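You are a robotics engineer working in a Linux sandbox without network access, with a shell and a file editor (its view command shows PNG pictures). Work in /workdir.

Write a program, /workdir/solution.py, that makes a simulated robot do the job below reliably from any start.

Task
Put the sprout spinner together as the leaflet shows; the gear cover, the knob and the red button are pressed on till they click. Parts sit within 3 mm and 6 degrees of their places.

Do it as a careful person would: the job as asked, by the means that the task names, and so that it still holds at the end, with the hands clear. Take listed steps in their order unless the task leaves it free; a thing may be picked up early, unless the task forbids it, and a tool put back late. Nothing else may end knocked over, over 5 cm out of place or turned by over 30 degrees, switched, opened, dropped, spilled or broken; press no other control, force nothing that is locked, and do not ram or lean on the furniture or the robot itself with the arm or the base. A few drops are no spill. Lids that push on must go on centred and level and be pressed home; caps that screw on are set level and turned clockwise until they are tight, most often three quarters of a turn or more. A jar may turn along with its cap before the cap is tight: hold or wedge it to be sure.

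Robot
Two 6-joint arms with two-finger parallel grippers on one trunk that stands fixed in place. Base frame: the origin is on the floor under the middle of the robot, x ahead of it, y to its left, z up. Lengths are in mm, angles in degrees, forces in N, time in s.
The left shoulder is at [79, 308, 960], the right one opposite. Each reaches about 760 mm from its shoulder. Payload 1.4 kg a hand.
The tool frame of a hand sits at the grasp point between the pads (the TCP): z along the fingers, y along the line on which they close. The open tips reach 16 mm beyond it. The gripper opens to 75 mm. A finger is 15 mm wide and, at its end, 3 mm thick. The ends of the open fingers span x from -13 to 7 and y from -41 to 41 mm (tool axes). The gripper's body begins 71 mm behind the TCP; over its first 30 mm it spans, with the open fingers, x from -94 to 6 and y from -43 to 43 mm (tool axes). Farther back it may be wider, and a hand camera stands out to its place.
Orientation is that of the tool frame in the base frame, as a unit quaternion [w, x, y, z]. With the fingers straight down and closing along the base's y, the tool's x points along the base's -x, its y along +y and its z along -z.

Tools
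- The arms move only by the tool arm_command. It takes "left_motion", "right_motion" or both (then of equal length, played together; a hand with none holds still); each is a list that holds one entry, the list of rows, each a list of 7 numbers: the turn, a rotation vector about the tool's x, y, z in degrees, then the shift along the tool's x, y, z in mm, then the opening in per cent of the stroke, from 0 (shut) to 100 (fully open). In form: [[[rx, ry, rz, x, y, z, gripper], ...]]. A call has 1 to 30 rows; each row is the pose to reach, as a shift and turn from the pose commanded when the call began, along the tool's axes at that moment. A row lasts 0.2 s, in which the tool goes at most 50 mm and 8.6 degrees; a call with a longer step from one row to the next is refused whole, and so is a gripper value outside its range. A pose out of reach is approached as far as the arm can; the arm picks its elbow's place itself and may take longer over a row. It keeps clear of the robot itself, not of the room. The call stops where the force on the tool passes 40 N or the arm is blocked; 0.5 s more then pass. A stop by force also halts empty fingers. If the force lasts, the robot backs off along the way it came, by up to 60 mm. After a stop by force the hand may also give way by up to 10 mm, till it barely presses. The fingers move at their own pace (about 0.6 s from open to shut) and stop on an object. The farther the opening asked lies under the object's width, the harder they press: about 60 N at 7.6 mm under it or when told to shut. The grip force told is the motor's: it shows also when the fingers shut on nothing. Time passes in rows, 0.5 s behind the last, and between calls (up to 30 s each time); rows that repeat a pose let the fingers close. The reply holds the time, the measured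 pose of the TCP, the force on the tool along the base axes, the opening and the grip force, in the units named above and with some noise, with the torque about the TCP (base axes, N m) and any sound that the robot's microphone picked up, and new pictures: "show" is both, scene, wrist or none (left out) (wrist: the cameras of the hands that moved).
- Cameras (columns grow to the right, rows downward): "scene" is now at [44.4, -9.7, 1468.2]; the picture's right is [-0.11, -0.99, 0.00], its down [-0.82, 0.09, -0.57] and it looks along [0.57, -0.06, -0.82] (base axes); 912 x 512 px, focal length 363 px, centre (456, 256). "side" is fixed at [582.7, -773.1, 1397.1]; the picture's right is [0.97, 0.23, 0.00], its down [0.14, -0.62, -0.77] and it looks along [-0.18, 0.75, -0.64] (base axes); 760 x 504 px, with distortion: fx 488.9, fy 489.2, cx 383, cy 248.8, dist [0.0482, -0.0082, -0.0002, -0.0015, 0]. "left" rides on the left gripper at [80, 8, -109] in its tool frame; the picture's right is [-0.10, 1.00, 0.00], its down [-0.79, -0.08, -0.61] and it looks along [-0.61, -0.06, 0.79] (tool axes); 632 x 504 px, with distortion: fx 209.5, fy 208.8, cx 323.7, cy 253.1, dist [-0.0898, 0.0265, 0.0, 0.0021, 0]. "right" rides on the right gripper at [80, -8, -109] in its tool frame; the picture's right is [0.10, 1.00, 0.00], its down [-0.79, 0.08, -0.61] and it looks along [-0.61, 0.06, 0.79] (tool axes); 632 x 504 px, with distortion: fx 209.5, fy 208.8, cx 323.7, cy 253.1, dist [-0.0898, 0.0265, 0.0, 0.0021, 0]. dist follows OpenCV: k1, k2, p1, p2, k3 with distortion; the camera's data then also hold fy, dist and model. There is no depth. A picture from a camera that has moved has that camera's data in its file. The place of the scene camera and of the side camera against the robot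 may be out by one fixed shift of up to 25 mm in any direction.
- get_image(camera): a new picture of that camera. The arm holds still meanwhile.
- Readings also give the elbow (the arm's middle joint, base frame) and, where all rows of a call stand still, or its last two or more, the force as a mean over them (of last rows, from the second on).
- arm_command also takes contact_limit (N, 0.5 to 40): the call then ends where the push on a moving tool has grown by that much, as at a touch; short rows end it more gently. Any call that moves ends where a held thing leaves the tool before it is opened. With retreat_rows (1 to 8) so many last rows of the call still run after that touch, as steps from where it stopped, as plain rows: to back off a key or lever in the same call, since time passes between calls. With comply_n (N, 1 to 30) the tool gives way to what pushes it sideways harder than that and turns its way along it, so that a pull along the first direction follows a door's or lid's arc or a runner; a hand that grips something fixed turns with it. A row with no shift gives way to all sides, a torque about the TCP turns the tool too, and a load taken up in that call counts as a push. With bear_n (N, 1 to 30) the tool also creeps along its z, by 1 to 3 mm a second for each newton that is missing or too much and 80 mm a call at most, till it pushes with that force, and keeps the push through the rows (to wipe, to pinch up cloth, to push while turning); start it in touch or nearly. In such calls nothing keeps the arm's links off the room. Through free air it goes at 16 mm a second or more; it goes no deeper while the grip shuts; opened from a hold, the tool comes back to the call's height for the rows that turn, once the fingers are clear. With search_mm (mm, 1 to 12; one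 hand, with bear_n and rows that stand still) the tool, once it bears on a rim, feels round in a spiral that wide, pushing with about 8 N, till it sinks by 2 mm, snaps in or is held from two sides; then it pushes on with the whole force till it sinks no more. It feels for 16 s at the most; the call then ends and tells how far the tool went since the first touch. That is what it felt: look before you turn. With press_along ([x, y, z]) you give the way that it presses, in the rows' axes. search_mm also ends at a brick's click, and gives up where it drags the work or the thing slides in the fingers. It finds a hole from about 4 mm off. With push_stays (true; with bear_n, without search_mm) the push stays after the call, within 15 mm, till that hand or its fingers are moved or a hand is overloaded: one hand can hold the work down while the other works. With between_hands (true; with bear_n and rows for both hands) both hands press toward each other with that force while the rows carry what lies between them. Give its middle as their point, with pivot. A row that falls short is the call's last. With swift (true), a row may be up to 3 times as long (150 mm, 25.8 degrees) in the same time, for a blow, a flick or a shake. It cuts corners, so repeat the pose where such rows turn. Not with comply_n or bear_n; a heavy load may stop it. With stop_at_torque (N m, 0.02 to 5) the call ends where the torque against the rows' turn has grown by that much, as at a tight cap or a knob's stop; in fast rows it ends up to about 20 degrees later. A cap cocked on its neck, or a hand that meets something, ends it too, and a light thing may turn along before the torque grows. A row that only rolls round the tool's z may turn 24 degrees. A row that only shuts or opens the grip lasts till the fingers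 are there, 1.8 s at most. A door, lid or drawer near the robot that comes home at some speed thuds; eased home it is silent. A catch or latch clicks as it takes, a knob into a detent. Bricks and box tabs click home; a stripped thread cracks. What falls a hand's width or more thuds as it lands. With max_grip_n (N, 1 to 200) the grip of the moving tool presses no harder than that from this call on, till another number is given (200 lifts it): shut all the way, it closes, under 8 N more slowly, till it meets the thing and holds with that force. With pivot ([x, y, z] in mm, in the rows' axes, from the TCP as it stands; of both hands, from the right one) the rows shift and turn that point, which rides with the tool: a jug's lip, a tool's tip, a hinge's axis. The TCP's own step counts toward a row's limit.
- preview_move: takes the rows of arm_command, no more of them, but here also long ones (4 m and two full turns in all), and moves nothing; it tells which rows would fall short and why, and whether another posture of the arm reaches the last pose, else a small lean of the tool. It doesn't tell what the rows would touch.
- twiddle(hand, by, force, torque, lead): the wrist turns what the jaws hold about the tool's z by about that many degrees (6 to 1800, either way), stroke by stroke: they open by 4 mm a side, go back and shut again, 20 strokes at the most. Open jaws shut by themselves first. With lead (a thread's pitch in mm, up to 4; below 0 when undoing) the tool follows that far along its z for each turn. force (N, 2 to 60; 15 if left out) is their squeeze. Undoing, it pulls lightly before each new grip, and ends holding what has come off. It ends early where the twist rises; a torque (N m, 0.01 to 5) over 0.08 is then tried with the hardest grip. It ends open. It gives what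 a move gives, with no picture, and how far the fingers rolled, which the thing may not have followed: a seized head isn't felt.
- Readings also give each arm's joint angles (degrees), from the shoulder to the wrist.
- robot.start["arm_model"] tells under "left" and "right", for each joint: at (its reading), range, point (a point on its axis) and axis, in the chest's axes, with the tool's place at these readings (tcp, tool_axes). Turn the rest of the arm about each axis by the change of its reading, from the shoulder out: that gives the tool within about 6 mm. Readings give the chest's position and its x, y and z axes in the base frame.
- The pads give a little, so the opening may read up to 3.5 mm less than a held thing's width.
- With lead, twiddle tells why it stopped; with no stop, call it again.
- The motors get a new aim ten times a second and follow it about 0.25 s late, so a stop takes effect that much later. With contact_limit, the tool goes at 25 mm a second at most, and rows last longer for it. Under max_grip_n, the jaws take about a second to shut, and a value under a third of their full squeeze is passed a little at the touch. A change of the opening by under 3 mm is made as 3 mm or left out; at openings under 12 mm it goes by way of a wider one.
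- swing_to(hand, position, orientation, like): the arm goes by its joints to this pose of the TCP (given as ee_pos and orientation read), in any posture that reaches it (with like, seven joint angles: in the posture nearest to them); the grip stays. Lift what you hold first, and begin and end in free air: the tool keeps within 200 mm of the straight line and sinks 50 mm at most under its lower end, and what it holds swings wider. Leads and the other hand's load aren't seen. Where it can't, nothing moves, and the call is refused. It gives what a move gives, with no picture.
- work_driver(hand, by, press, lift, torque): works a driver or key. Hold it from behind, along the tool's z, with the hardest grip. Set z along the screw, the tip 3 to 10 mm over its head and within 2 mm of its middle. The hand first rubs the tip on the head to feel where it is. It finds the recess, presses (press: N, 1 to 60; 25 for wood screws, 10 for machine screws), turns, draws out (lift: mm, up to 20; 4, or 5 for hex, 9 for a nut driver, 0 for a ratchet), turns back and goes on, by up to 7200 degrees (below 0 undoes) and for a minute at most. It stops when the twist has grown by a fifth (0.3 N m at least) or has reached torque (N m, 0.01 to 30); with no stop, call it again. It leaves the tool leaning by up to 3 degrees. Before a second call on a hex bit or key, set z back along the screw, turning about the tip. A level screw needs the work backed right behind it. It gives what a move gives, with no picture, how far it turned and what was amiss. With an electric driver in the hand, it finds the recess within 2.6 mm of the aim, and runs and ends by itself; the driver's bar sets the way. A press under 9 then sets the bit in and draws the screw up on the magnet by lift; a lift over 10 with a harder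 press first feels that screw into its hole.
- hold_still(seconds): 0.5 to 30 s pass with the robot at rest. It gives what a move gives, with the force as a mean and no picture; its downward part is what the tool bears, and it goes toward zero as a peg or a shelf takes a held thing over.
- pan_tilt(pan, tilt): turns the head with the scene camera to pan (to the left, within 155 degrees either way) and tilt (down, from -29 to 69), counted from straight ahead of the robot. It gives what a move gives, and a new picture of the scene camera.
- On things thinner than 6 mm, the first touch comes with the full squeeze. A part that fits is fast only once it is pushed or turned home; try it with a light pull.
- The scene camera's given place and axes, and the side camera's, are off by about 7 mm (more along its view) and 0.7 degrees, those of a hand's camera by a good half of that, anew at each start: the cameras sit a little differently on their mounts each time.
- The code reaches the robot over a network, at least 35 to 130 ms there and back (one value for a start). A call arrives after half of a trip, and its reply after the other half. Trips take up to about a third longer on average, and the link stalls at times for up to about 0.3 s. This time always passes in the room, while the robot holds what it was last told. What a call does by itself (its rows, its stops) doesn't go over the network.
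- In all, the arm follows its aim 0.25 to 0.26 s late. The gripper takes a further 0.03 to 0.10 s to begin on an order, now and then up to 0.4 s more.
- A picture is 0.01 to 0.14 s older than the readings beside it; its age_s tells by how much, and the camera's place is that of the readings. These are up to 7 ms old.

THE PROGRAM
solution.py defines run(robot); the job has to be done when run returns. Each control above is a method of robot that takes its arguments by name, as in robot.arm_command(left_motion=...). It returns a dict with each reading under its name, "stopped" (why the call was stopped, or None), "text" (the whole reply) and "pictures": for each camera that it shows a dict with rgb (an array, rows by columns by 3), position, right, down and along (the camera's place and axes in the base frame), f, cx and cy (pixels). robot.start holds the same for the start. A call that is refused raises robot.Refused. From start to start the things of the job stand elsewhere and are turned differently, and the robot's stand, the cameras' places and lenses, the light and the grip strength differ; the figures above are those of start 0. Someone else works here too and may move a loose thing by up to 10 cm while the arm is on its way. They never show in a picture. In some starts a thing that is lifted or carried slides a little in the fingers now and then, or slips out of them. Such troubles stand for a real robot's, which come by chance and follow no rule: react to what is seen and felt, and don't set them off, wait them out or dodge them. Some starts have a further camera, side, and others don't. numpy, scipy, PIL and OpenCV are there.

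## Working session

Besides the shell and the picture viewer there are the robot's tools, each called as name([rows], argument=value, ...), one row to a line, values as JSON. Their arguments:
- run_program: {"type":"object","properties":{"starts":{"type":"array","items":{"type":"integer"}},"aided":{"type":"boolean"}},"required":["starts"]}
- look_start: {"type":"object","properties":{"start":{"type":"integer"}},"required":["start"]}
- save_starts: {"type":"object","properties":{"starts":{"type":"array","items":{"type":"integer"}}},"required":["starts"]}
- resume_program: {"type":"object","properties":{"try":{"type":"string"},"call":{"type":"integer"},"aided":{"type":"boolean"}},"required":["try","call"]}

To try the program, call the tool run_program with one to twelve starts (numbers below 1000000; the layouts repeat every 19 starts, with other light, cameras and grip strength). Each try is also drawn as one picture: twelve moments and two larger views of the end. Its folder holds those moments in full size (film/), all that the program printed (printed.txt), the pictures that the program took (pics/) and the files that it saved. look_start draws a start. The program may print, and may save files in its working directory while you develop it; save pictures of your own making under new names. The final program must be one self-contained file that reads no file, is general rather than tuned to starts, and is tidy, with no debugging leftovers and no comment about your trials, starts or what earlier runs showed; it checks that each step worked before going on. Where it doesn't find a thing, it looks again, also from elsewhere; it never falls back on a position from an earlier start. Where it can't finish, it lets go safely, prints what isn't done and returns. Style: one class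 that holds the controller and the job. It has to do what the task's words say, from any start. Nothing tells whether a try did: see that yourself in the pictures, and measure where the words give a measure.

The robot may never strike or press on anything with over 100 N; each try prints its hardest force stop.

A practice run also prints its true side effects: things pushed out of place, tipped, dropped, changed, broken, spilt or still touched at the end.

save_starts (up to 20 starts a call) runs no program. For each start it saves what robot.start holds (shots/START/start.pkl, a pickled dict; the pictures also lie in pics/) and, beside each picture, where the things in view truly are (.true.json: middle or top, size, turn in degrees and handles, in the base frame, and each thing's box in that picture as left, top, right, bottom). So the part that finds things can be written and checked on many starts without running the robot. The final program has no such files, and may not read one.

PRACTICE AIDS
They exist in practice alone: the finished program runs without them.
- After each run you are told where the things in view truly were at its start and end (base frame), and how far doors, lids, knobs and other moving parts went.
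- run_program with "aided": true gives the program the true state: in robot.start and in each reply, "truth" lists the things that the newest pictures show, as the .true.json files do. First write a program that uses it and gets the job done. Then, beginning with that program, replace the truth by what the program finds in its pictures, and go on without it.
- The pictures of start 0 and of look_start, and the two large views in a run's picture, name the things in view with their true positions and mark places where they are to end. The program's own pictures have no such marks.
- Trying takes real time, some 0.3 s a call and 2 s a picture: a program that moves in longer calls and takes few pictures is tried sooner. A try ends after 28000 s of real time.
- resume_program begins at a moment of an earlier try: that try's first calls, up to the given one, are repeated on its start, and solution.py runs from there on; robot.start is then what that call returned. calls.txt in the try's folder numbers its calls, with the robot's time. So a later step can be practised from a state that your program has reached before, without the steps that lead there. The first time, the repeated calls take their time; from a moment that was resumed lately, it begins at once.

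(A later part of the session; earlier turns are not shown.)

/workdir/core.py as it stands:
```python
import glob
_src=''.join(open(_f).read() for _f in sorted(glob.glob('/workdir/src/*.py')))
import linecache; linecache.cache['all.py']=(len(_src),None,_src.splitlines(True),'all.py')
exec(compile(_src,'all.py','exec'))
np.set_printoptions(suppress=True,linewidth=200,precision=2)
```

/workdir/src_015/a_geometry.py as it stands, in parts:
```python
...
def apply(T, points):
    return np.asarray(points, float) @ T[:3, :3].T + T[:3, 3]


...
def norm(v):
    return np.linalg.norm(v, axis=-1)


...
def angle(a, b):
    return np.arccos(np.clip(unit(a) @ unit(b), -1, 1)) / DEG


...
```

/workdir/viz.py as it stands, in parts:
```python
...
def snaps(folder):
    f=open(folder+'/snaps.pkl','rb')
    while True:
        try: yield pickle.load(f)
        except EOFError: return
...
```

```bash
cd /workdir; grep -E "EXP|!!" runs/018_start5/log.txt | sed 's/  */ /g; s/\.0,/,/g; s/\.0\]/]/g' | cut -c1-170
```

```text
285 EXP in (0.5 -0.1 -0.2 y14.6 t2.0) [[438, -26, 869], 91, 2, [856, 881]] [438, -46, 851] 86.0 [-0.9 -0.9 2. ] False
287 EXP push 15 (0.2 -0.6 0.2 y15.0 t2.1) [[438, -26, 869], 91, 2, [856, 881]] [438, -46, 851] 87.0 [-1.3 0.1 0.8] False
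289 EXP push 28 (0.4 -0.5 -0.1 y15.0 t1.9) [[438, -26, 868], 91, 2, [856, 881]] [438, -46, 851] 87.0 [0.1 0. 4.1] False
292 EXP pushed open (0.1 -0.5 -0.1 y14.5 t1.8) [[439, -25, 866], 86, 7, [850, 881]] [438, -47, 851] 86.0 [-1.8 -0.6 0.6] False
294 EXP pushed wait (0.1 -0.7 -0.3 y14.3 t1.6) [[439, -25, 866], 86, 7, [850, 881]] [438, -47, 851] 86.0 [-1.1 -1. 0. ] False
297 EXP regrip (-0.6 -0.9 0.3 y11.0 t6.6) [[438, -25, 867], 87, 12, [851, 884]] [438, -47, 851] 87.0 [-0.1 0. 0.7] False
299 EXP level 4 0 (0.6 -0.5 0.0 y15.2 t1.1) [[436, -24, 869], 91, 9, [856, 883]] [438, -46, 852] 89.0 [-0.3 -1. 1.5] False
301 EXP dx 4 open (0.4 -0.8 -0.1 y13.9 t1.1) [[439, -25, 866], 86, 7, [850, 882]] [438, -47, 851] 87.0 [ 0.6 -0.1 0.9] False
303 EXP dx 4 wait (0.3 -0.9 -0.2 y13.3 t1.5) [[439, -25, 866], 86, 7, [850, 882]] [438, -47, 851] 87.0 [-1.2 -0.2 0.4] False
306 EXP regrip (-0.7 0.8 0.8 y11.0 t6.2) [[436, -24, 869], 89, 16, [852, 886]] [438, -46, 852] 89.0 [-1.3 -0.9 1.1] False
308 EXP level -4 0 (-1.1 1.1 1.4 y15.3 t0.4) [[433, -26, 872], 93, 16, [856, 887]] [437, -47, 853] 93.0 [-0.7 0.4 1.2] False
310 EXP dx -4 open (-0.8 -0.1 1.5 y13.3 t6.7) [[438, -25, 866], 89, 7, [850, 882]] [438, -47, 851] 89.0 [0. 0.3 1.4] False
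312 EXP dx -4 wait (-0.7 -0.2 1.4 y13.3 t6.7) [[438, -25, 866], 89, 7, [850, 881]] [438, -47, 851] 89.0 [-0.1 0. 0.7] False
315 EXP regrip (-1.5 0.5 0.5 y13.3 t6.8) [[434, -25, 868], 96, 7, [853, 883]] [437, -46, 852] 93.0 [-1.6 -0.3 0.8] False
317 EXP level 4 -4 (0.7 0.4 2.3 y14.6 t3.5) [[433, -26, 875], 99, 11, [858, 892]] [437, -46, 854] 97.0 [-1.1 -1.3 2.5] False
319 EXP dx 4 open (2.4 -1.2 3.1 y14.5 t6.0) [[438, -23, 870], 90, 7, [855, 885]] [439, -45, 853] 90.0 [-0.3 -0.2 1.7] False
321 EXP dx 4 wait (2.4 -1.3 3.1 y14.4 t6.6) [[438, -23, 869], 90, 7, [854, 885]] [439, -45, 853] 90.0 [-1.6 -0.3 1.2] False
324 EXP regrip (1.6 -1.2 1.7 y14.2 t6.4) [[436, -22, 870], 94, 10, [855, 886]] [439, -45, 853] 94.0 [-0.3 0. 2.1] False
326 EXP level 8 -2 (2.5 -0.5 1.8 y14.7 t1.5) [[437, -23, 874], 95, 6, [859, 888]] [439, -45, 853] 94.0 [-0.2 -3.2 1.9] False
328 EXP dx 8 open (3.5 -1.0 2.6 y14.3 t6.0) [[439, -22, 870], 90, 8, [854, 886]] [440, -45, 853] 90.0 [-1.5 -1. 1.9] False
330 EXP dx 8 wait (3.6 -1.2 2.9 y14.2 t6.4) [[439, -22, 870], 90, 8, [854, 886]] [440, -45, 853] 90.0 [ 5.1 -1.3 1.3] False
```

```bash
cd /workdir && python -c "import mujoco" 2>&1 | tail -1; ls v/*leaf* v/*lf* 2>/dev/null; python - <<'E'
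from viz import *
import glob
best=[]
for f in sorted(glob.glob('runs/01[4-7]_start*')):
    try: S=list(snaps(f))
    except Exception: continue
    r=None
    for sn in S:
        if sn['tag']!='view' or sn['camera']=='scene': continue
        nd=sn['state']['nodes']; T=inv(nd[sn['frame']].value)@nd['board'].value if 'board' in nd else None
        if T is None: continue
        c=apply(T,(255,0,70))
        if angle(c,UP)<40: best.append((round(norm(c)),f,sn['n'],sn['camera'],round(angle(c,UP))))
print(sorted(best)[:12])
E
ls runs/00[1-6]* -d
```

```text
v/self.pkl
[(323, 'runs/015_start14', 15, 'left', 35), (327, 'runs/014_start7', 15, 'left', 36), (328, 'runs/014_start1', 15, 'right', 35), (328, 'runs/014_start1', 48, 'right', 35), (329, 'runs/015_start7', 15, 'left', 35), (330, 'runs/014_start1', 32, 'right', 35), (330, 'runs/014_start1', 67, 'right', 35), (340, 'runs/014_start5', 15, 'right', 28), (341, 'runs/015_start5', 15, 'right', 28), (342, 'runs/015_start5', 48, 'left', 38), (343, 'runs/014_start5', 50, 'left', 38), (348, 'runs/015_start14', 96, 'left', 26)]
runs/002_start2
runs/003_start2
runs/004_start2
runs/005_start18
runs/006_start2
runs/006_start4
runs/006_start7
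```

```bash
cd /workdir && ls && wc -l src/*.py dev.py && cat solution.py
```

```text
__pycache__
a.out
b.out
ba.py
chk.py
consts.py
core.py
crop.py
dev.py
dev0.py
dev1.py
e1.py
ed.py
kin.py
lg.sh
lib0.py
m1.py
m2.py
m3.py
mfit.py
models.py
old
par.json
pics
pv.py
runs
shapes.py
shots
smoke.sh
solution.py
src
src_015
start0
t1.py
t10.py
t11.py
t12.py
t13.py
t14.py
t15.py
t16.py
t17.py
t18.py
t19.py
t2.py
t20.py
t21.py
t22.py
t23.py
t24.py
t25.py
t26.py
t27.py
t28.py
t29.py
t3.py
t30.py
t31.py
t32.py
t4.py
t5.py
t6.py
t7.py
t8.py
t9.py
tplan.py
v
vis.py
viz.py
   270 src/a_geometry.py
   154 src/b_parts.py
   276 src/c_vision.py
    90 src/d_arm.py
   126 src/e_belief.py
   166 src/f_motion.py
   217 src/g_seeing.py
   177 src/h_planning.py
   382 src/i_job.py
   156 dev.py
  2014 total
import sys,os; sys.path.insert(0,'/workdir')
import dev
from dev import *
def exp(A,sn):
    A.limit=2
    def tell(tag,side,wait=0):
        if wait: A.read(A.robot.hold_still(seconds=wait))
        A.reply={**A.reply,'pictures':{}}; v=A.shoot(side); A.see_stack(v)
        if not A.arms[side].held: A.track(v,'crank',doubt(1,1,4,4))
        t=A.robot.truth.get('spinner crank',{}); g=A.robot.truth.get('large gear',{})
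        A.log('EXP',tag,ps(inv(SEATS['crank'].T)@A.at('crank','large gear')),[t.get(k) for k in('centre','yaw','tilt','foot_top_z')],g.get('centre'),g.get('yaw'),A.arms[side].force,A.clicked)
    def let_go(side,spare=9):
        arm=A.arms[side]; tell('in',side)
        for f in (15,28): A.push(side,f); tell('push %d'%f,side)
        A.glide(side,max(A.overdrive(side)-4,.5)*UP,2)
        seat=A.at('large gear')@SEATS['crank'].T@pose(rz(heading(A.at('crank','large gear')[:,0])))
        def drop(tag):
            arm.held=None; A.attach('crank','board'); A.grip(side,28); tell(tag+' open',side); tell(tag+' wait',side,3); A.note_seated('crank'); A.track(A.shoot(side),'crank',doubt(1,1,4,4))
        drop('pushed')
        for dx,pitch in ((4,0),(-4,0),(4,-4),(8,-2)):
            A.attach('crank',side); A.grip(side,0); arm.held='crank'; tell('regrip',side)
            goal=seat@shift(dx,0,-2)@pose(rot([0,pitch*DEG,0]))@A.at(side,'crank')
            q=A.line(side,A.tools(side,arm.aim-arm.lag),goal)+arm.lag; A.play(side,np.vstack([q,q[-1],q[-1]])); tell('level %d %d'%(dx,pitch),side)
            drop('dx %d'%dx)
        raise Enough()
    A.let_go=let_go
    A.assemble()
def run(robot):
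    dev.resume(robot,{('015_start5',249):exp})
```

```bash
cd /workdir && cat src/a_geometry.py src/b_parts.py
```

```text
"""Puts the sprout spinner together in the order of its leaflet."""
from itertools import product
from types import SimpleNamespace as Record

import cv2
import numpy as np
from scipy.ndimage import grey_erosion
from scipy.optimize import minimize
from scipy.spatial import ConvexHull
from scipy.spatial.transform import Rotation
from scipy.special import expit

cv2.setNumThreads(1)

# ---------------------------------------------------------------- poses (4 x 4, mm)

UP = np.array([0.0, 0.0, 1.0])
DEG = np.pi / 180
FAR = 28.0


def rot(vector):
    return cv2.Rodrigues(np.asarray(vector, float))[0]


def rotvec(R):
    return Rotation.from_matrix(R[:3, :3]).as_rotvec()


def rz(degrees):
    return rot([0, 0, degrees * DEG])


def pose(R=np.eye(3), p=(0, 0, 0)):
    T = np.eye(4)
    T[:3, :3], T[:3, 3] = R[:3, :3], p
    return T


def shift(x=0.0, y=0.0, z=0.0):
    return pose(p=(x, y, z))


def inv(T):
    return pose(T[:3, :3].T, -T[:3, :3].T @ T[:3, 3])


def apply(T, points):
    return np.asarray(points, float) @ T[:3, :3].T + T[:3, 3]


def nudge(T, d):
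    """T shifted by d[:3] and turned about its own origin by d[3:], both in the outer axes."""
    return pose(rot(d[3:]) @ T[:3, :3], T[:3, 3] + d[:3])


def gap(A, B):
    """The nudge that takes B to A."""
    return np.r_[A[:3, 3] - B[:3, 3], rotvec(A[:3, :3] @ B[:3, :3].T)]


def carry(lever):
    """Turns the nudge of a body into that of a point at this lever."""
    return np.block([[np.eye(3), -skew(lever)], [np.zeros((3, 3)), np.eye(3)]])


def twice(T):
    return np.kron(np.eye(2), T[:3, :3])


def doubt(across, along, tilt, spin):
    """The covariance of a nudge, from its spread across and along z in mm, and off and about z in degrees."""
    return np.diag([across, across, along, tilt * DEG, tilt * DEG, spin * DEG]) ** 2


def norm(v):
    return np.linalg.norm(v, axis=-1)


def unit(v):
    v = np.asarray(v, float)
    return v / (norm(v)[..., None] + 1e-12)


def skew(v):
    return np.array([[0, -v[2], v[1]], [v[2], 0, -v[0]], [-v[1], v[0], 0]])


def square_up(M):
    u, _, v = np.linalg.svd(M)
    return u @ v


def wrap(degrees, period=360.0):
    return (degrees + period / 2) % period - period / 2


def heading(v):
    return np.arctan2(v[1], v[0]) / DEG


def angle(a, b):
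    return np.arccos(np.clip(unit(a) @ unit(b), -1, 1)) / DEG


def turn_onto(a, b):
    """The shortest rotation that takes direction a to direction b."""
    return rot(unit(np.cross(a, b) + 1e-9) * angle(a, b) * DEG)


# ---------------------------------------------------------------- solids and their edges


def lathe(profile, at=(0, 0), cut=False):
    """A counter-clockwise (radius, height) outline turned about an upright axis."""
    return Record(kind="lathe", outline=list(profile), at=np.array([*at, 0.0]), cut=cut)


def rod(r, z0, z1, at=(0, 0), bevel=0.0, cut=False):
    top = [(r, z1 - bevel), (r - bevel, z1)] if bevel else [(r, z1)]
    return lathe([(0, z0), (r, z0), *top, (0, z1)], at, cut)


def box(x0, x1, y0, y1, z0, z1, cut=False):
    return hull(list(product((x0, x1), (y0, y1), (z0, z1))), cut)


def cube(side, z0, z1, cut=False):
    return box(-side / 2, side / 2, -side / 2, side / 2, z0, z1, cut)


def slab(x, y, radius, z0, z1):
    """A box of these half sizes with round upright corners."""
    corners = list(product((radius - x, x - radius), (radius - y, y - radius)))
    return [box(-x, x, radius - y, y - radius, z0, z1), box(radius - x, x - radius, -y, y, z0, z1),
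            *[rod(radius, z0, z1, at) for at in corners]]


def cog(teeth, root, tip, root_width, tip_width, z0, z1, roof, phase=0.0):
    """A gear wheel whose teeth end in a roof above and below."""
    tooth = [(r, side * share * width / 2, z) for r, width in ((root - 0.5, root_width), (tip, tip_width)) for side in (-1, 1)
             for share, z in ((0.25, z0), (1, z0 + roof), (1, z1 - roof), (0.25, z1))]
    return [rod(root, z0, z1)] + [hull(tooth @ rz(phase + 360 * k / teeth).T) for k in range(teeth)]


def peg(*levels):
    """A square shaft from its (side, height) levels."""
    return hull([(x * side / 2, y * side / 2, z) for side, z in levels for x in (-1, 1) for y in (-1, 1)])


def hull(points, cut=False):
    convex = ConvexHull(points)
    planes = convex.equations
    edges = [np.intersect1d(convex.simplices[a], convex.simplices[b]) for a, near in enumerate(convex.neighbors)
             for b in near if a < b and planes[a, :3] @ planes[b, :3] < 0.995]
    return Record(kind="hull", edges=convex.points[np.array(edges)], planes=np.unique(planes.round(6), axis=0), cut=cut)


def sides(outline):
    return zip(outline, outline[1:] + outline[:1])


def in_outline(outline, x, y):
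    inside = np.zeros(np.broadcast(x, y).shape, bool)
    for (a, b), (c, d) in sides(outline):
        if b != d:
            inside ^= ((b > y) != (d > y)) & (x < a + (y - b) * (c - a) / (d - b))
    return inside


def in_solids(solids, x, y, z):
    inside = np.zeros(np.broadcast(x, y, z).shape, bool)
    for s in solids:
        if s.kind == "lathe":
            here = in_outline(s.outline, np.hypot(x - s.at[0], y - s.at[1]) + 1e-6, z)
        else:
            here = np.ones_like(inside)
            for a, b, c, d in s.planes:
                here &= a * x + b * y + c * z + d <= 0
        inside = inside & ~here if s.cut else inside | here
    return inside


def edge_points(solids, step):
    """Points and tangents along all edges, wider apart on large ones, and the cones that show an outline."""
    def count(length, size):
        return max(1, int(length / (step * (1 + size / 90))))

    P, T, cones = [np.zeros((0, 3))], [np.zeros((0, 3))], []
    for s in solids:
        if s.kind == "lathe":
            for (r, z), (r1, z1) in sides(s.outline):
                if r > 0:
                    n = count(2 * np.pi * r, 2 * r)
                    t = (np.arange(n) + 0.5) * 2 * np.pi / n
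                    P.append(s.at + np.c_[r * np.cos(t), r * np.sin(t), np.full(n, z)])
                    T.append(np.c_[-np.sin(t), np.cos(t), 0 * t])
                if r + r1 > 0 and z1 > z and not s.cut:
                    cones.append((s.at, r, z, r1, z1, count(z1 - z, z1 - z)))
        else:
            for u, v in s.edges:
                n = count(norm(v - u), norm(v - u))
                P.append(u + np.outer((np.arange(n) + 0.5) / n, v - u))
                T.append(np.tile(unit(v - u), (n, 1)))
    return np.vstack(P), np.vstack(T), cones


def make_grid(solids, cell, border):
    corners = edge_points(solids, 1.0)[0]
    low = corners.min(0) - border
    steps = [np.arange(a, b + cell, cell, dtype=np.float32) for a, b in zip(low, corners.max(0) + border)]
    return Record(grid=in_solids(solids, *np.ix_(*steps)), low=low, high=np.array([s[-1] for s in steps]), cell=cell)


def make_field(solids, cell):
    """The distance from a body, for each cell near it."""
    field = make_grid(solids, cell, FAR + cell / 2)
    squares, steps = np.where(field.grid, np.float32(0), np.float32(1e4)), np.arange(-int(FAR / cell), int(FAR / cell) + 1)
    for shape in ((-1, 1, 1), (1, -1, 1), (1, 1, -1)):
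        squares = grey_erosion(squares, structure=-steps.reshape(shape) ** 2, mode="nearest")
    field.grid = np.minimum(cell * (np.sqrt(squares) - 0.5), 2 * FAR).astype(np.float16)
    return field


def make_shape(solids, colour, cell, marks=None, shading=0.45):
    """A body as filled cells, with the sharp edges of all or the marked solids and the faces that meet at each."""
    P, T, cones = edge_points(marks or solids, 1.3)
    across = unit(np.cross(T, [0.31, 0.53, 0.79]))
    t = (np.arange(36) + 0.3) * np.pi / 18
    ring = across[:, None] * np.cos(t)[:, None] + np.cross(T, across)[:, None] * np.sin(t)[:, None]
    filled = in_solids(solids, *np.moveaxis(P[:, None] + 0.25 * ring, -1, 0))
    share = filled.mean(1)
    keep = (share > 0.05) & (share < 0.9) & (abs(share - 0.5) > 0.04)
    N = -unit((ring * filled[..., None]).sum(1))
    return Record(P=P[keep], T=T[keep], N=N[keep], bend=np.pi * (0.5 - share[keep]), cones=cones,
                  colour=np.array(colour, float), shading=shading, **vars(make_grid(solids, cell, 2 * cell)))


def contours(shape, eye):
    """Sharp edges and outlines of round faces as seen from eye: points, tangents, outward normals, bends."""
    P, T, N, bend = [shape.P], [shape.T], [shape.N], [shape.bend]
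    for at, r0, z0, r1, z1, n in shape.cones:
        e, slope, f = eye - at, (r1 - r0) / (z1 - z0), (np.arange(n) + 0.5) / n
        cosine = (r0 + slope * (e[2] - z0)) / max(np.hypot(*e[:2]), 1e-6)
        for side in (-1, 1):
            t = np.arctan2(e[1], e[0]) + side * np.arccos(np.clip(cosine, -1, 1))
            out = np.array([np.cos(t), np.sin(t), 0])
            P.append(at + np.outer(r0 + f * (r1 - r0), out) + np.outer(z0 + f * (z1 - z0), UP))
            T.append(np.tile(unit(out * slope + UP), (n, 1)))
            N.append(np.tile(unit(out - slope * UP) * (1 if abs(cosine) < 1 else -1), (n, 1)))
            bend.append(np.full(n, 0.3))
    return np.vstack(P), np.vstack(T), np.vstack(N), np.concatenate(bend)


def value_at(shape, X):
    i = np.clip(np.rint((X - shape.low) / shape.cell).astype(np.int32), 0, np.array(shape.grid.shape) - 1)
    return shape.grid[i[..., 0], i[..., 1], i[..., 2]]


def first_hit(shape, A, B):
    """The share of each way from A to B at which it enters the shape; inf where it doesn't."""
    D = np.where(abs(B - A) < 1e-9, 1e-9, B - A)
    a, b = (shape.low - A) / D, (shape.high - A) / D
    t0, t1 = np.maximum(np.minimum(a, b).max(1), 0), np.minimum(np.maximum(a, b).min(1), 1)
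    near, hit = t1 > t0, np.full(len(A), np.inf)
    if near.any():
        n = int(np.clip(((t1 - t0) * norm(D))[near].max() / (2.5 * shape.cell), 4, 90))
        t = t0[near, None] + (t1 - t0)[near, None] * np.linspace(0, 1, n) ** 1.3
        hit[near] = np.where(value_at(shape, A[near, None] + t[..., None] * D[near, None]), t, np.inf).min(1)
    return hit


# ---------------------------------------------------------------- the parts (origin: the middle of the foot)

WHITE, TABLE, WOOD, BLACK = (185, 185, 183), (170, 170, 165), (155, 118, 78), (30, 30, 30)
COLOURS = {"white": WHITE, "green": (85, 135, 25), "yellow": (170, 122, 15), "red": (160, 16, 14), "grey": (60, 62, 68)}
BOARD = np.array([150.0, 400.0, 16.0])
RING = lathe([(5.6, 0), (13.8, 0), (13.8, 15.6), (5.6, 15.6)], at=(-85, -130))
PAD = np.array([0.5, 0, 10])
HOLD = [("tool", float, (4, 4)), ("width", float), ("opening", float), ("cost", float)]
SMALL_PITCH, LARGE_PITCH = 360 / 10, 360 / 22


def grips(face, width, gaps, spins, across=(1, 0, 0), x=0.0, cost=0.0, spare=14.0):
    """Tool poses that pinch a part from every side along an upright line, the tips a gap short of the face's far end."""
    y = unit(across)
    line, found = unit(UP - y * y[2]), []
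    for side, pitch, short in product((-1, 1), range(0, 360, 10), gaps):
        z = rot(y * pitch * DEG) @ -line
        R, from_above = np.c_[np.cross(side * y, z), side * y, z], z @ line < 1e-6
        lowest = 6 * abs(z @ line) + 6.5 * abs(R[:, 0] @ line)
        pad = x * np.eye(3)[0] + line * (face[0] + short + lowest if from_above else face[1] - short - lowest)
        found += [(pose(rz(spin)) @ pose(R, pad - R @ PAD), width, min(width + spare, 75.0), cost + 0.25 * (short - gaps[0]))
                  for spin in spins]
    return found


def make_part(solids, tint, cell, holds, spot, key=None, square=None, clear=(), symmetry=None, shading=0.45):
    """spot: radius, height and length of its patch of colour; key, square: solids that tell its turn, and the turns to try."""
    shape = make_shape(solids, COLOURS[tint], cell, shading=shading)
    cloud = edge_points([*solids, *clear], 2.5)[0]
    filled = np.argwhere(shape.grid)
    centre = (shape.low + shape.high) / 2
    key, square = (mark and (make_shape(solids, COLOURS[tint], cell, mark[0]), mark[1]) for mark in (key, square))
    return Record(shape=shape, tint=tint, holds=np.array(holds, HOLD), spot=spot, symmetry=symmetry, centre=centre, cloud=cloud,
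                  radius=norm(cloud - centre).max(), hull=cloud[ConvexHull(cloud).vertices], key=key, square=square,
                  inner=shape.low + cell * filled[np.random.RandomState(0).randint(len(filled), size=200)],
                  field=make_field([*solids, *clear], 1.5 if cell > 0.55 else 1.0))


def make_parts():
    half, whole = range(0, 180, 15), range(0, 360, 15)
    lugs = [solid for s in (-1, 1) for solid in (box(s * 74.4, s * 97, -12, 12, 72.3, 75.8),
                                                 rod(2.9, 75.8, 86.8, (s * 86.3, 0), bevel=1.3))]
    ears = [solid for s in (-1, 1) for solid in (box(s * 74, s * 86.4, -7.1, 7.1, 0, 4), rod(10, 0, 4, (s * 86.4, 0)),
                                                 rod(3.4, 0, 4, (s * 86.4, 0), cut=True))]
    posts = [rod(3.75, 4, 14.2, (32, 0), bevel=0.7), rod(3.8, 4, 11.2, (-46.7, 0), bevel=0.7),
             *[box(-12, 43.7, s * 29.8, s * 32.4, 4, 8.1) for s in (-1, 1)]]
    socket = cube(8.9, 9, 19, cut=True)
    small_teeth, small_shaft = cog(10, 7.75, 11.8, 3.6, 1.1, 12.7, 20.9, 1), peg((5.6, 0), (8, 1.3), (8, 7.4))
    large_teeth, large_shaft = cog(22, 19.4, 23.85, 3.2, 0.7, 0, 8, 1.2, LARGE_PITCH / 2), peg((10, 19.6), (10, 28.5), (8, 30))
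    cover_hole = rod(8, 12, 15, (10, 0), cut=True)
    return {
        "bowl": make_part(
            [rod(64, 0, 2.7), rod(14, 2.7, 6.8), rod(5, 6.8, 18, bevel=1.5), *lugs], "white", 0.8,
            grips((52, 76), 3, (2, 9), whole, across=(1, 0, -0.145), x=62.5, spare=20), (62, 3),
            key=(lugs, range(-90, 90, 4)), clear=[lathe([(61, 3), (64, 0), (75, 76), (72, 76)])], symmetry=180),
        "basket": make_part(
            [lathe([(5.3, 0), (50.2, 0), (62.6, 54.3), (59.4, 54.3), (47.3, 4), (9.1, 4), (9.1, 13), (5.3, 13)])], "green", 0.8,
            grips((3.9, 12.9), 18, (2, 3.2), half), (62, 35, 26)),
        "plate": make_part(
            [lathe([(0, 0), (58.5, 0), (58.5, 6), (63, 6), (63, 9), (11, 9), (11, 19), (0, 19)]), socket],
            "grey", 0.6, grips((9, 19), 22, (2.2, 3.5), half), (60, 8),
            square=([socket], range(-45, 45, 3)), symmetry=90),
        "lid": make_part(
            [lathe([(7, 0), (75.5, 0), (75.5, 15), (72.4, 15), (72.4, 4), (7, 4)]), *ears, *posts], "white", 0.5,
            grips((4, 15), 3, (2.2,), whole, x=74, spare=16), (73, 8),
            key=(ears + posts, range(-180, 180, 4)), symmetry=360),
        "small gear": make_part(
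            [*small_teeth, rod(5.9, 7.4, 12.7), small_shaft], "yellow", 0.25,
            grips((12.7, 21), 22.8, (0.9,), range(18, 180, 36)) + grips((12.7, 21), 23.8, (0.9,), range(0, 180, 36), cost=2), (11, 16),
            key=(small_teeth, range(-18, 18, 4)), square=([small_shaft], SMALL_PITCH * np.arange(-2, 3)), symmetry=180),
        "large gear": make_part(
            [*large_teeth, rod(6.9, 7.6, 19.6), large_shaft, rod(4, 0, 11, cut=True)], "yellow", 0.3,
            grips((7.6, 19.6), 14, (2.2, 4), half), (22, 8),
            key=(large_teeth, range(-8, 8, 2)), square=([large_shaft], LARGE_PITCH * np.arange(-5, 6)), symmetry=180),
        "gear cover": make_part(
            [*slab(39.9, 28.9, 5.8, 0, 13.2), box(-39.9, 39.9, -28.8, 28.8, 13.2, 14.7), box(-36, 36, -25, 25, 0, 13, cut=True),
             cover_hole], "green", 0.4,
            grips((0, 15), 58, (7,), (90,), spare=17), (30, 12, 22),
            key=([cover_hole], (0, 180)), symmetry=360, shading=0.08),
        "crank": make_part(
            [rod(12, 0, 11.1), box(0, 44, -6.8, 6.8, 5.1, 11), rod(10, 5.1, 11, (44, 0)),
             rod(3.9, 11, 23, (44, 0), bevel=1.1), cube(10.9, 0, 11.1, cut=True)], "grey", 0.3,
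            grips((0, 11), 24, (2.2, 4), range(45, 136, 15))
            + grips((0, 11), 13.6, (2.2, 4), (0,), across=(0, 1, 0), x=22, cost=1), (10, 9, 44), symmetry=360),
        "knob": make_part(
            [lathe([(4, 0), (8.5, 0), (11, 12.2), (11.5, 21.4), (7.2, 26), (0, 26), (0, 12), (4, 12)])], "green", 0.3,
            grips((6, 26), 23, (4, 8), half), (11, 14), shading=0.08),
        "button": make_part(
            [lathe([(4, 0), (10, 0), (10, 12.5), (6, 14.4), (0, 15), (0, 9), (4, 9)])], "red", 0.3,
            grips((0, 15), 20, (2.5, 4.5), half), (9, 8), shading=0.08),
    }


def seat(on, at, entry, twist=0, click=False, droop=0):
    """Where a part belongs on another, how far above that it first meets it, and how far it may have to be twisted."""
    return Record(on=on, T=shift(*at), entry=entry, twist=twist, click=click, droop=droop)


SQUARES = {"plate": (19, 30), "small gear": (8, 60), "large gear": (27, 55)}
TURNED_AS = {"lid": "plate", "crank": "large gear"}
HIDDEN_BY = {"basket": "lid", "plate": "lid", "small gear": "gear cover", "large gear": "crank"}
SEATS = {
    "basket": seat("bowl", (0, 0, 7), 11),
    "plate": seat("bowl", (0, 0, 55), 6),
    "lid": seat("bowl", (0, 0, 76), 11),
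    "small gear": seat("lid", (0, 0, -8.4), 7, twist=24),
    "large gear": seat("lid", (32, 0, 4), 10, twist=10),
    "gear cover": seat("lid", (22, 0, 4), 17, click=True),
    "crank": seat("large gear", (0, 0, 19.6), 10.4, twist=14, droop=7),
    "knob": seat("crank", (44, 0, 11), 12, click=True),
    "button": seat("lid", (-46.7, 0, 4), 7.2, click=True),
}


# ---------------------------------------------------------------- the hand (tool frame)

FINGER = [(16, -6, 3), (8, -11, 4), (0, -18, 5), (-14, -30, 7.6), (-37, -50, 17), (-60, -70, 28)]
SIGHT = np.linspace((12, 0, -8, 3), (80, 0, -109, 3), 20)


def finger_shape(side):
    """A finger as it hides things, from its rows of height, front edge and thickness."""
    rows = [[(x, side * y, z + 1.5) for x in (front - 1.5, 8.5) for y in (-0.8, thick + 1.5)] for z, front, thick in FINGER]
    return Record(corners=np.vstack(rows), **vars(make_shape([hull(a + b) for a, b in zip(rows, rows[1:])], BLACK, 0.8)))


def hand_cloud(opening):
    """Points on the hand and wrist, each with the room that it needs."""
    heights, fronts, thicks = np.array(FINGER[::-1], float).T
    points = []
    for z in (16, 13.5, 11, 8, 5, 1.5, -2, -6, -10, -15, -20, -26, -32, -39, -46, -53, -60):
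        front, thick, room = np.interp(z, heights, fronts), np.interp(z, heights, thicks), np.clip((4 - z) / 16, 0, 4)
        points += [(x, side * (opening / 2 + y), z, room)
                   for x in np.linspace(front, 7, 5) for y in (0.3, thick) for side in (-1, 1)]
    points += [(x, y, z, 7) for x in np.linspace(-94, 6, 7) for y in np.linspace(-43, 43, 6) for z in (-68, -100)]
    points += [(-44 + 42 * np.cos(t), 42 * np.sin(t), z, 10) for t in np.arange(10) * np.pi / 5 for z in (-130, -165, -200)]
    points += [(x, 0, -124, 14) for x in (10, 28, 46, 64)] + [(88, y, -120, 25) for y in (-8, 8)]
    return np.array(points)


def finger_edges(opening):
    """The fingers' outline as the hand's own camera sees it against a wall, each line with the finger on its right."""
    tip, knee, root = (6.1, 2.86, 13.46), (6.3, 7.59, -13.76), (6.6, 19.2, -42)
    rear, front, far = (5, 0.3, 14), (-7.7, -0.05, 11.5), (-50.25, 2.44, -36.9)
    P, tangent = [], []
    for a, b, n in ((knee, tip, 16), (root, knee, 16), (front, far, 16), (rear, front, 3), (tip, rear, 2)):
        for side in (-1, 1):
            u, v = (np.add([a, b], (0, opening / 2, 0)) * (1, side, 1))[::-side]
            P.append(u + np.outer(np.linspace(0.12, 0.88, n), v - u))
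            tangent += [unit(v - u)] * n
    return Record(P=np.vstack(P), tangent=np.array(tangent), filters=np.full((len(tangent), 3), -0.2),
                  trust=np.full(len(tangent), 2.0))
```

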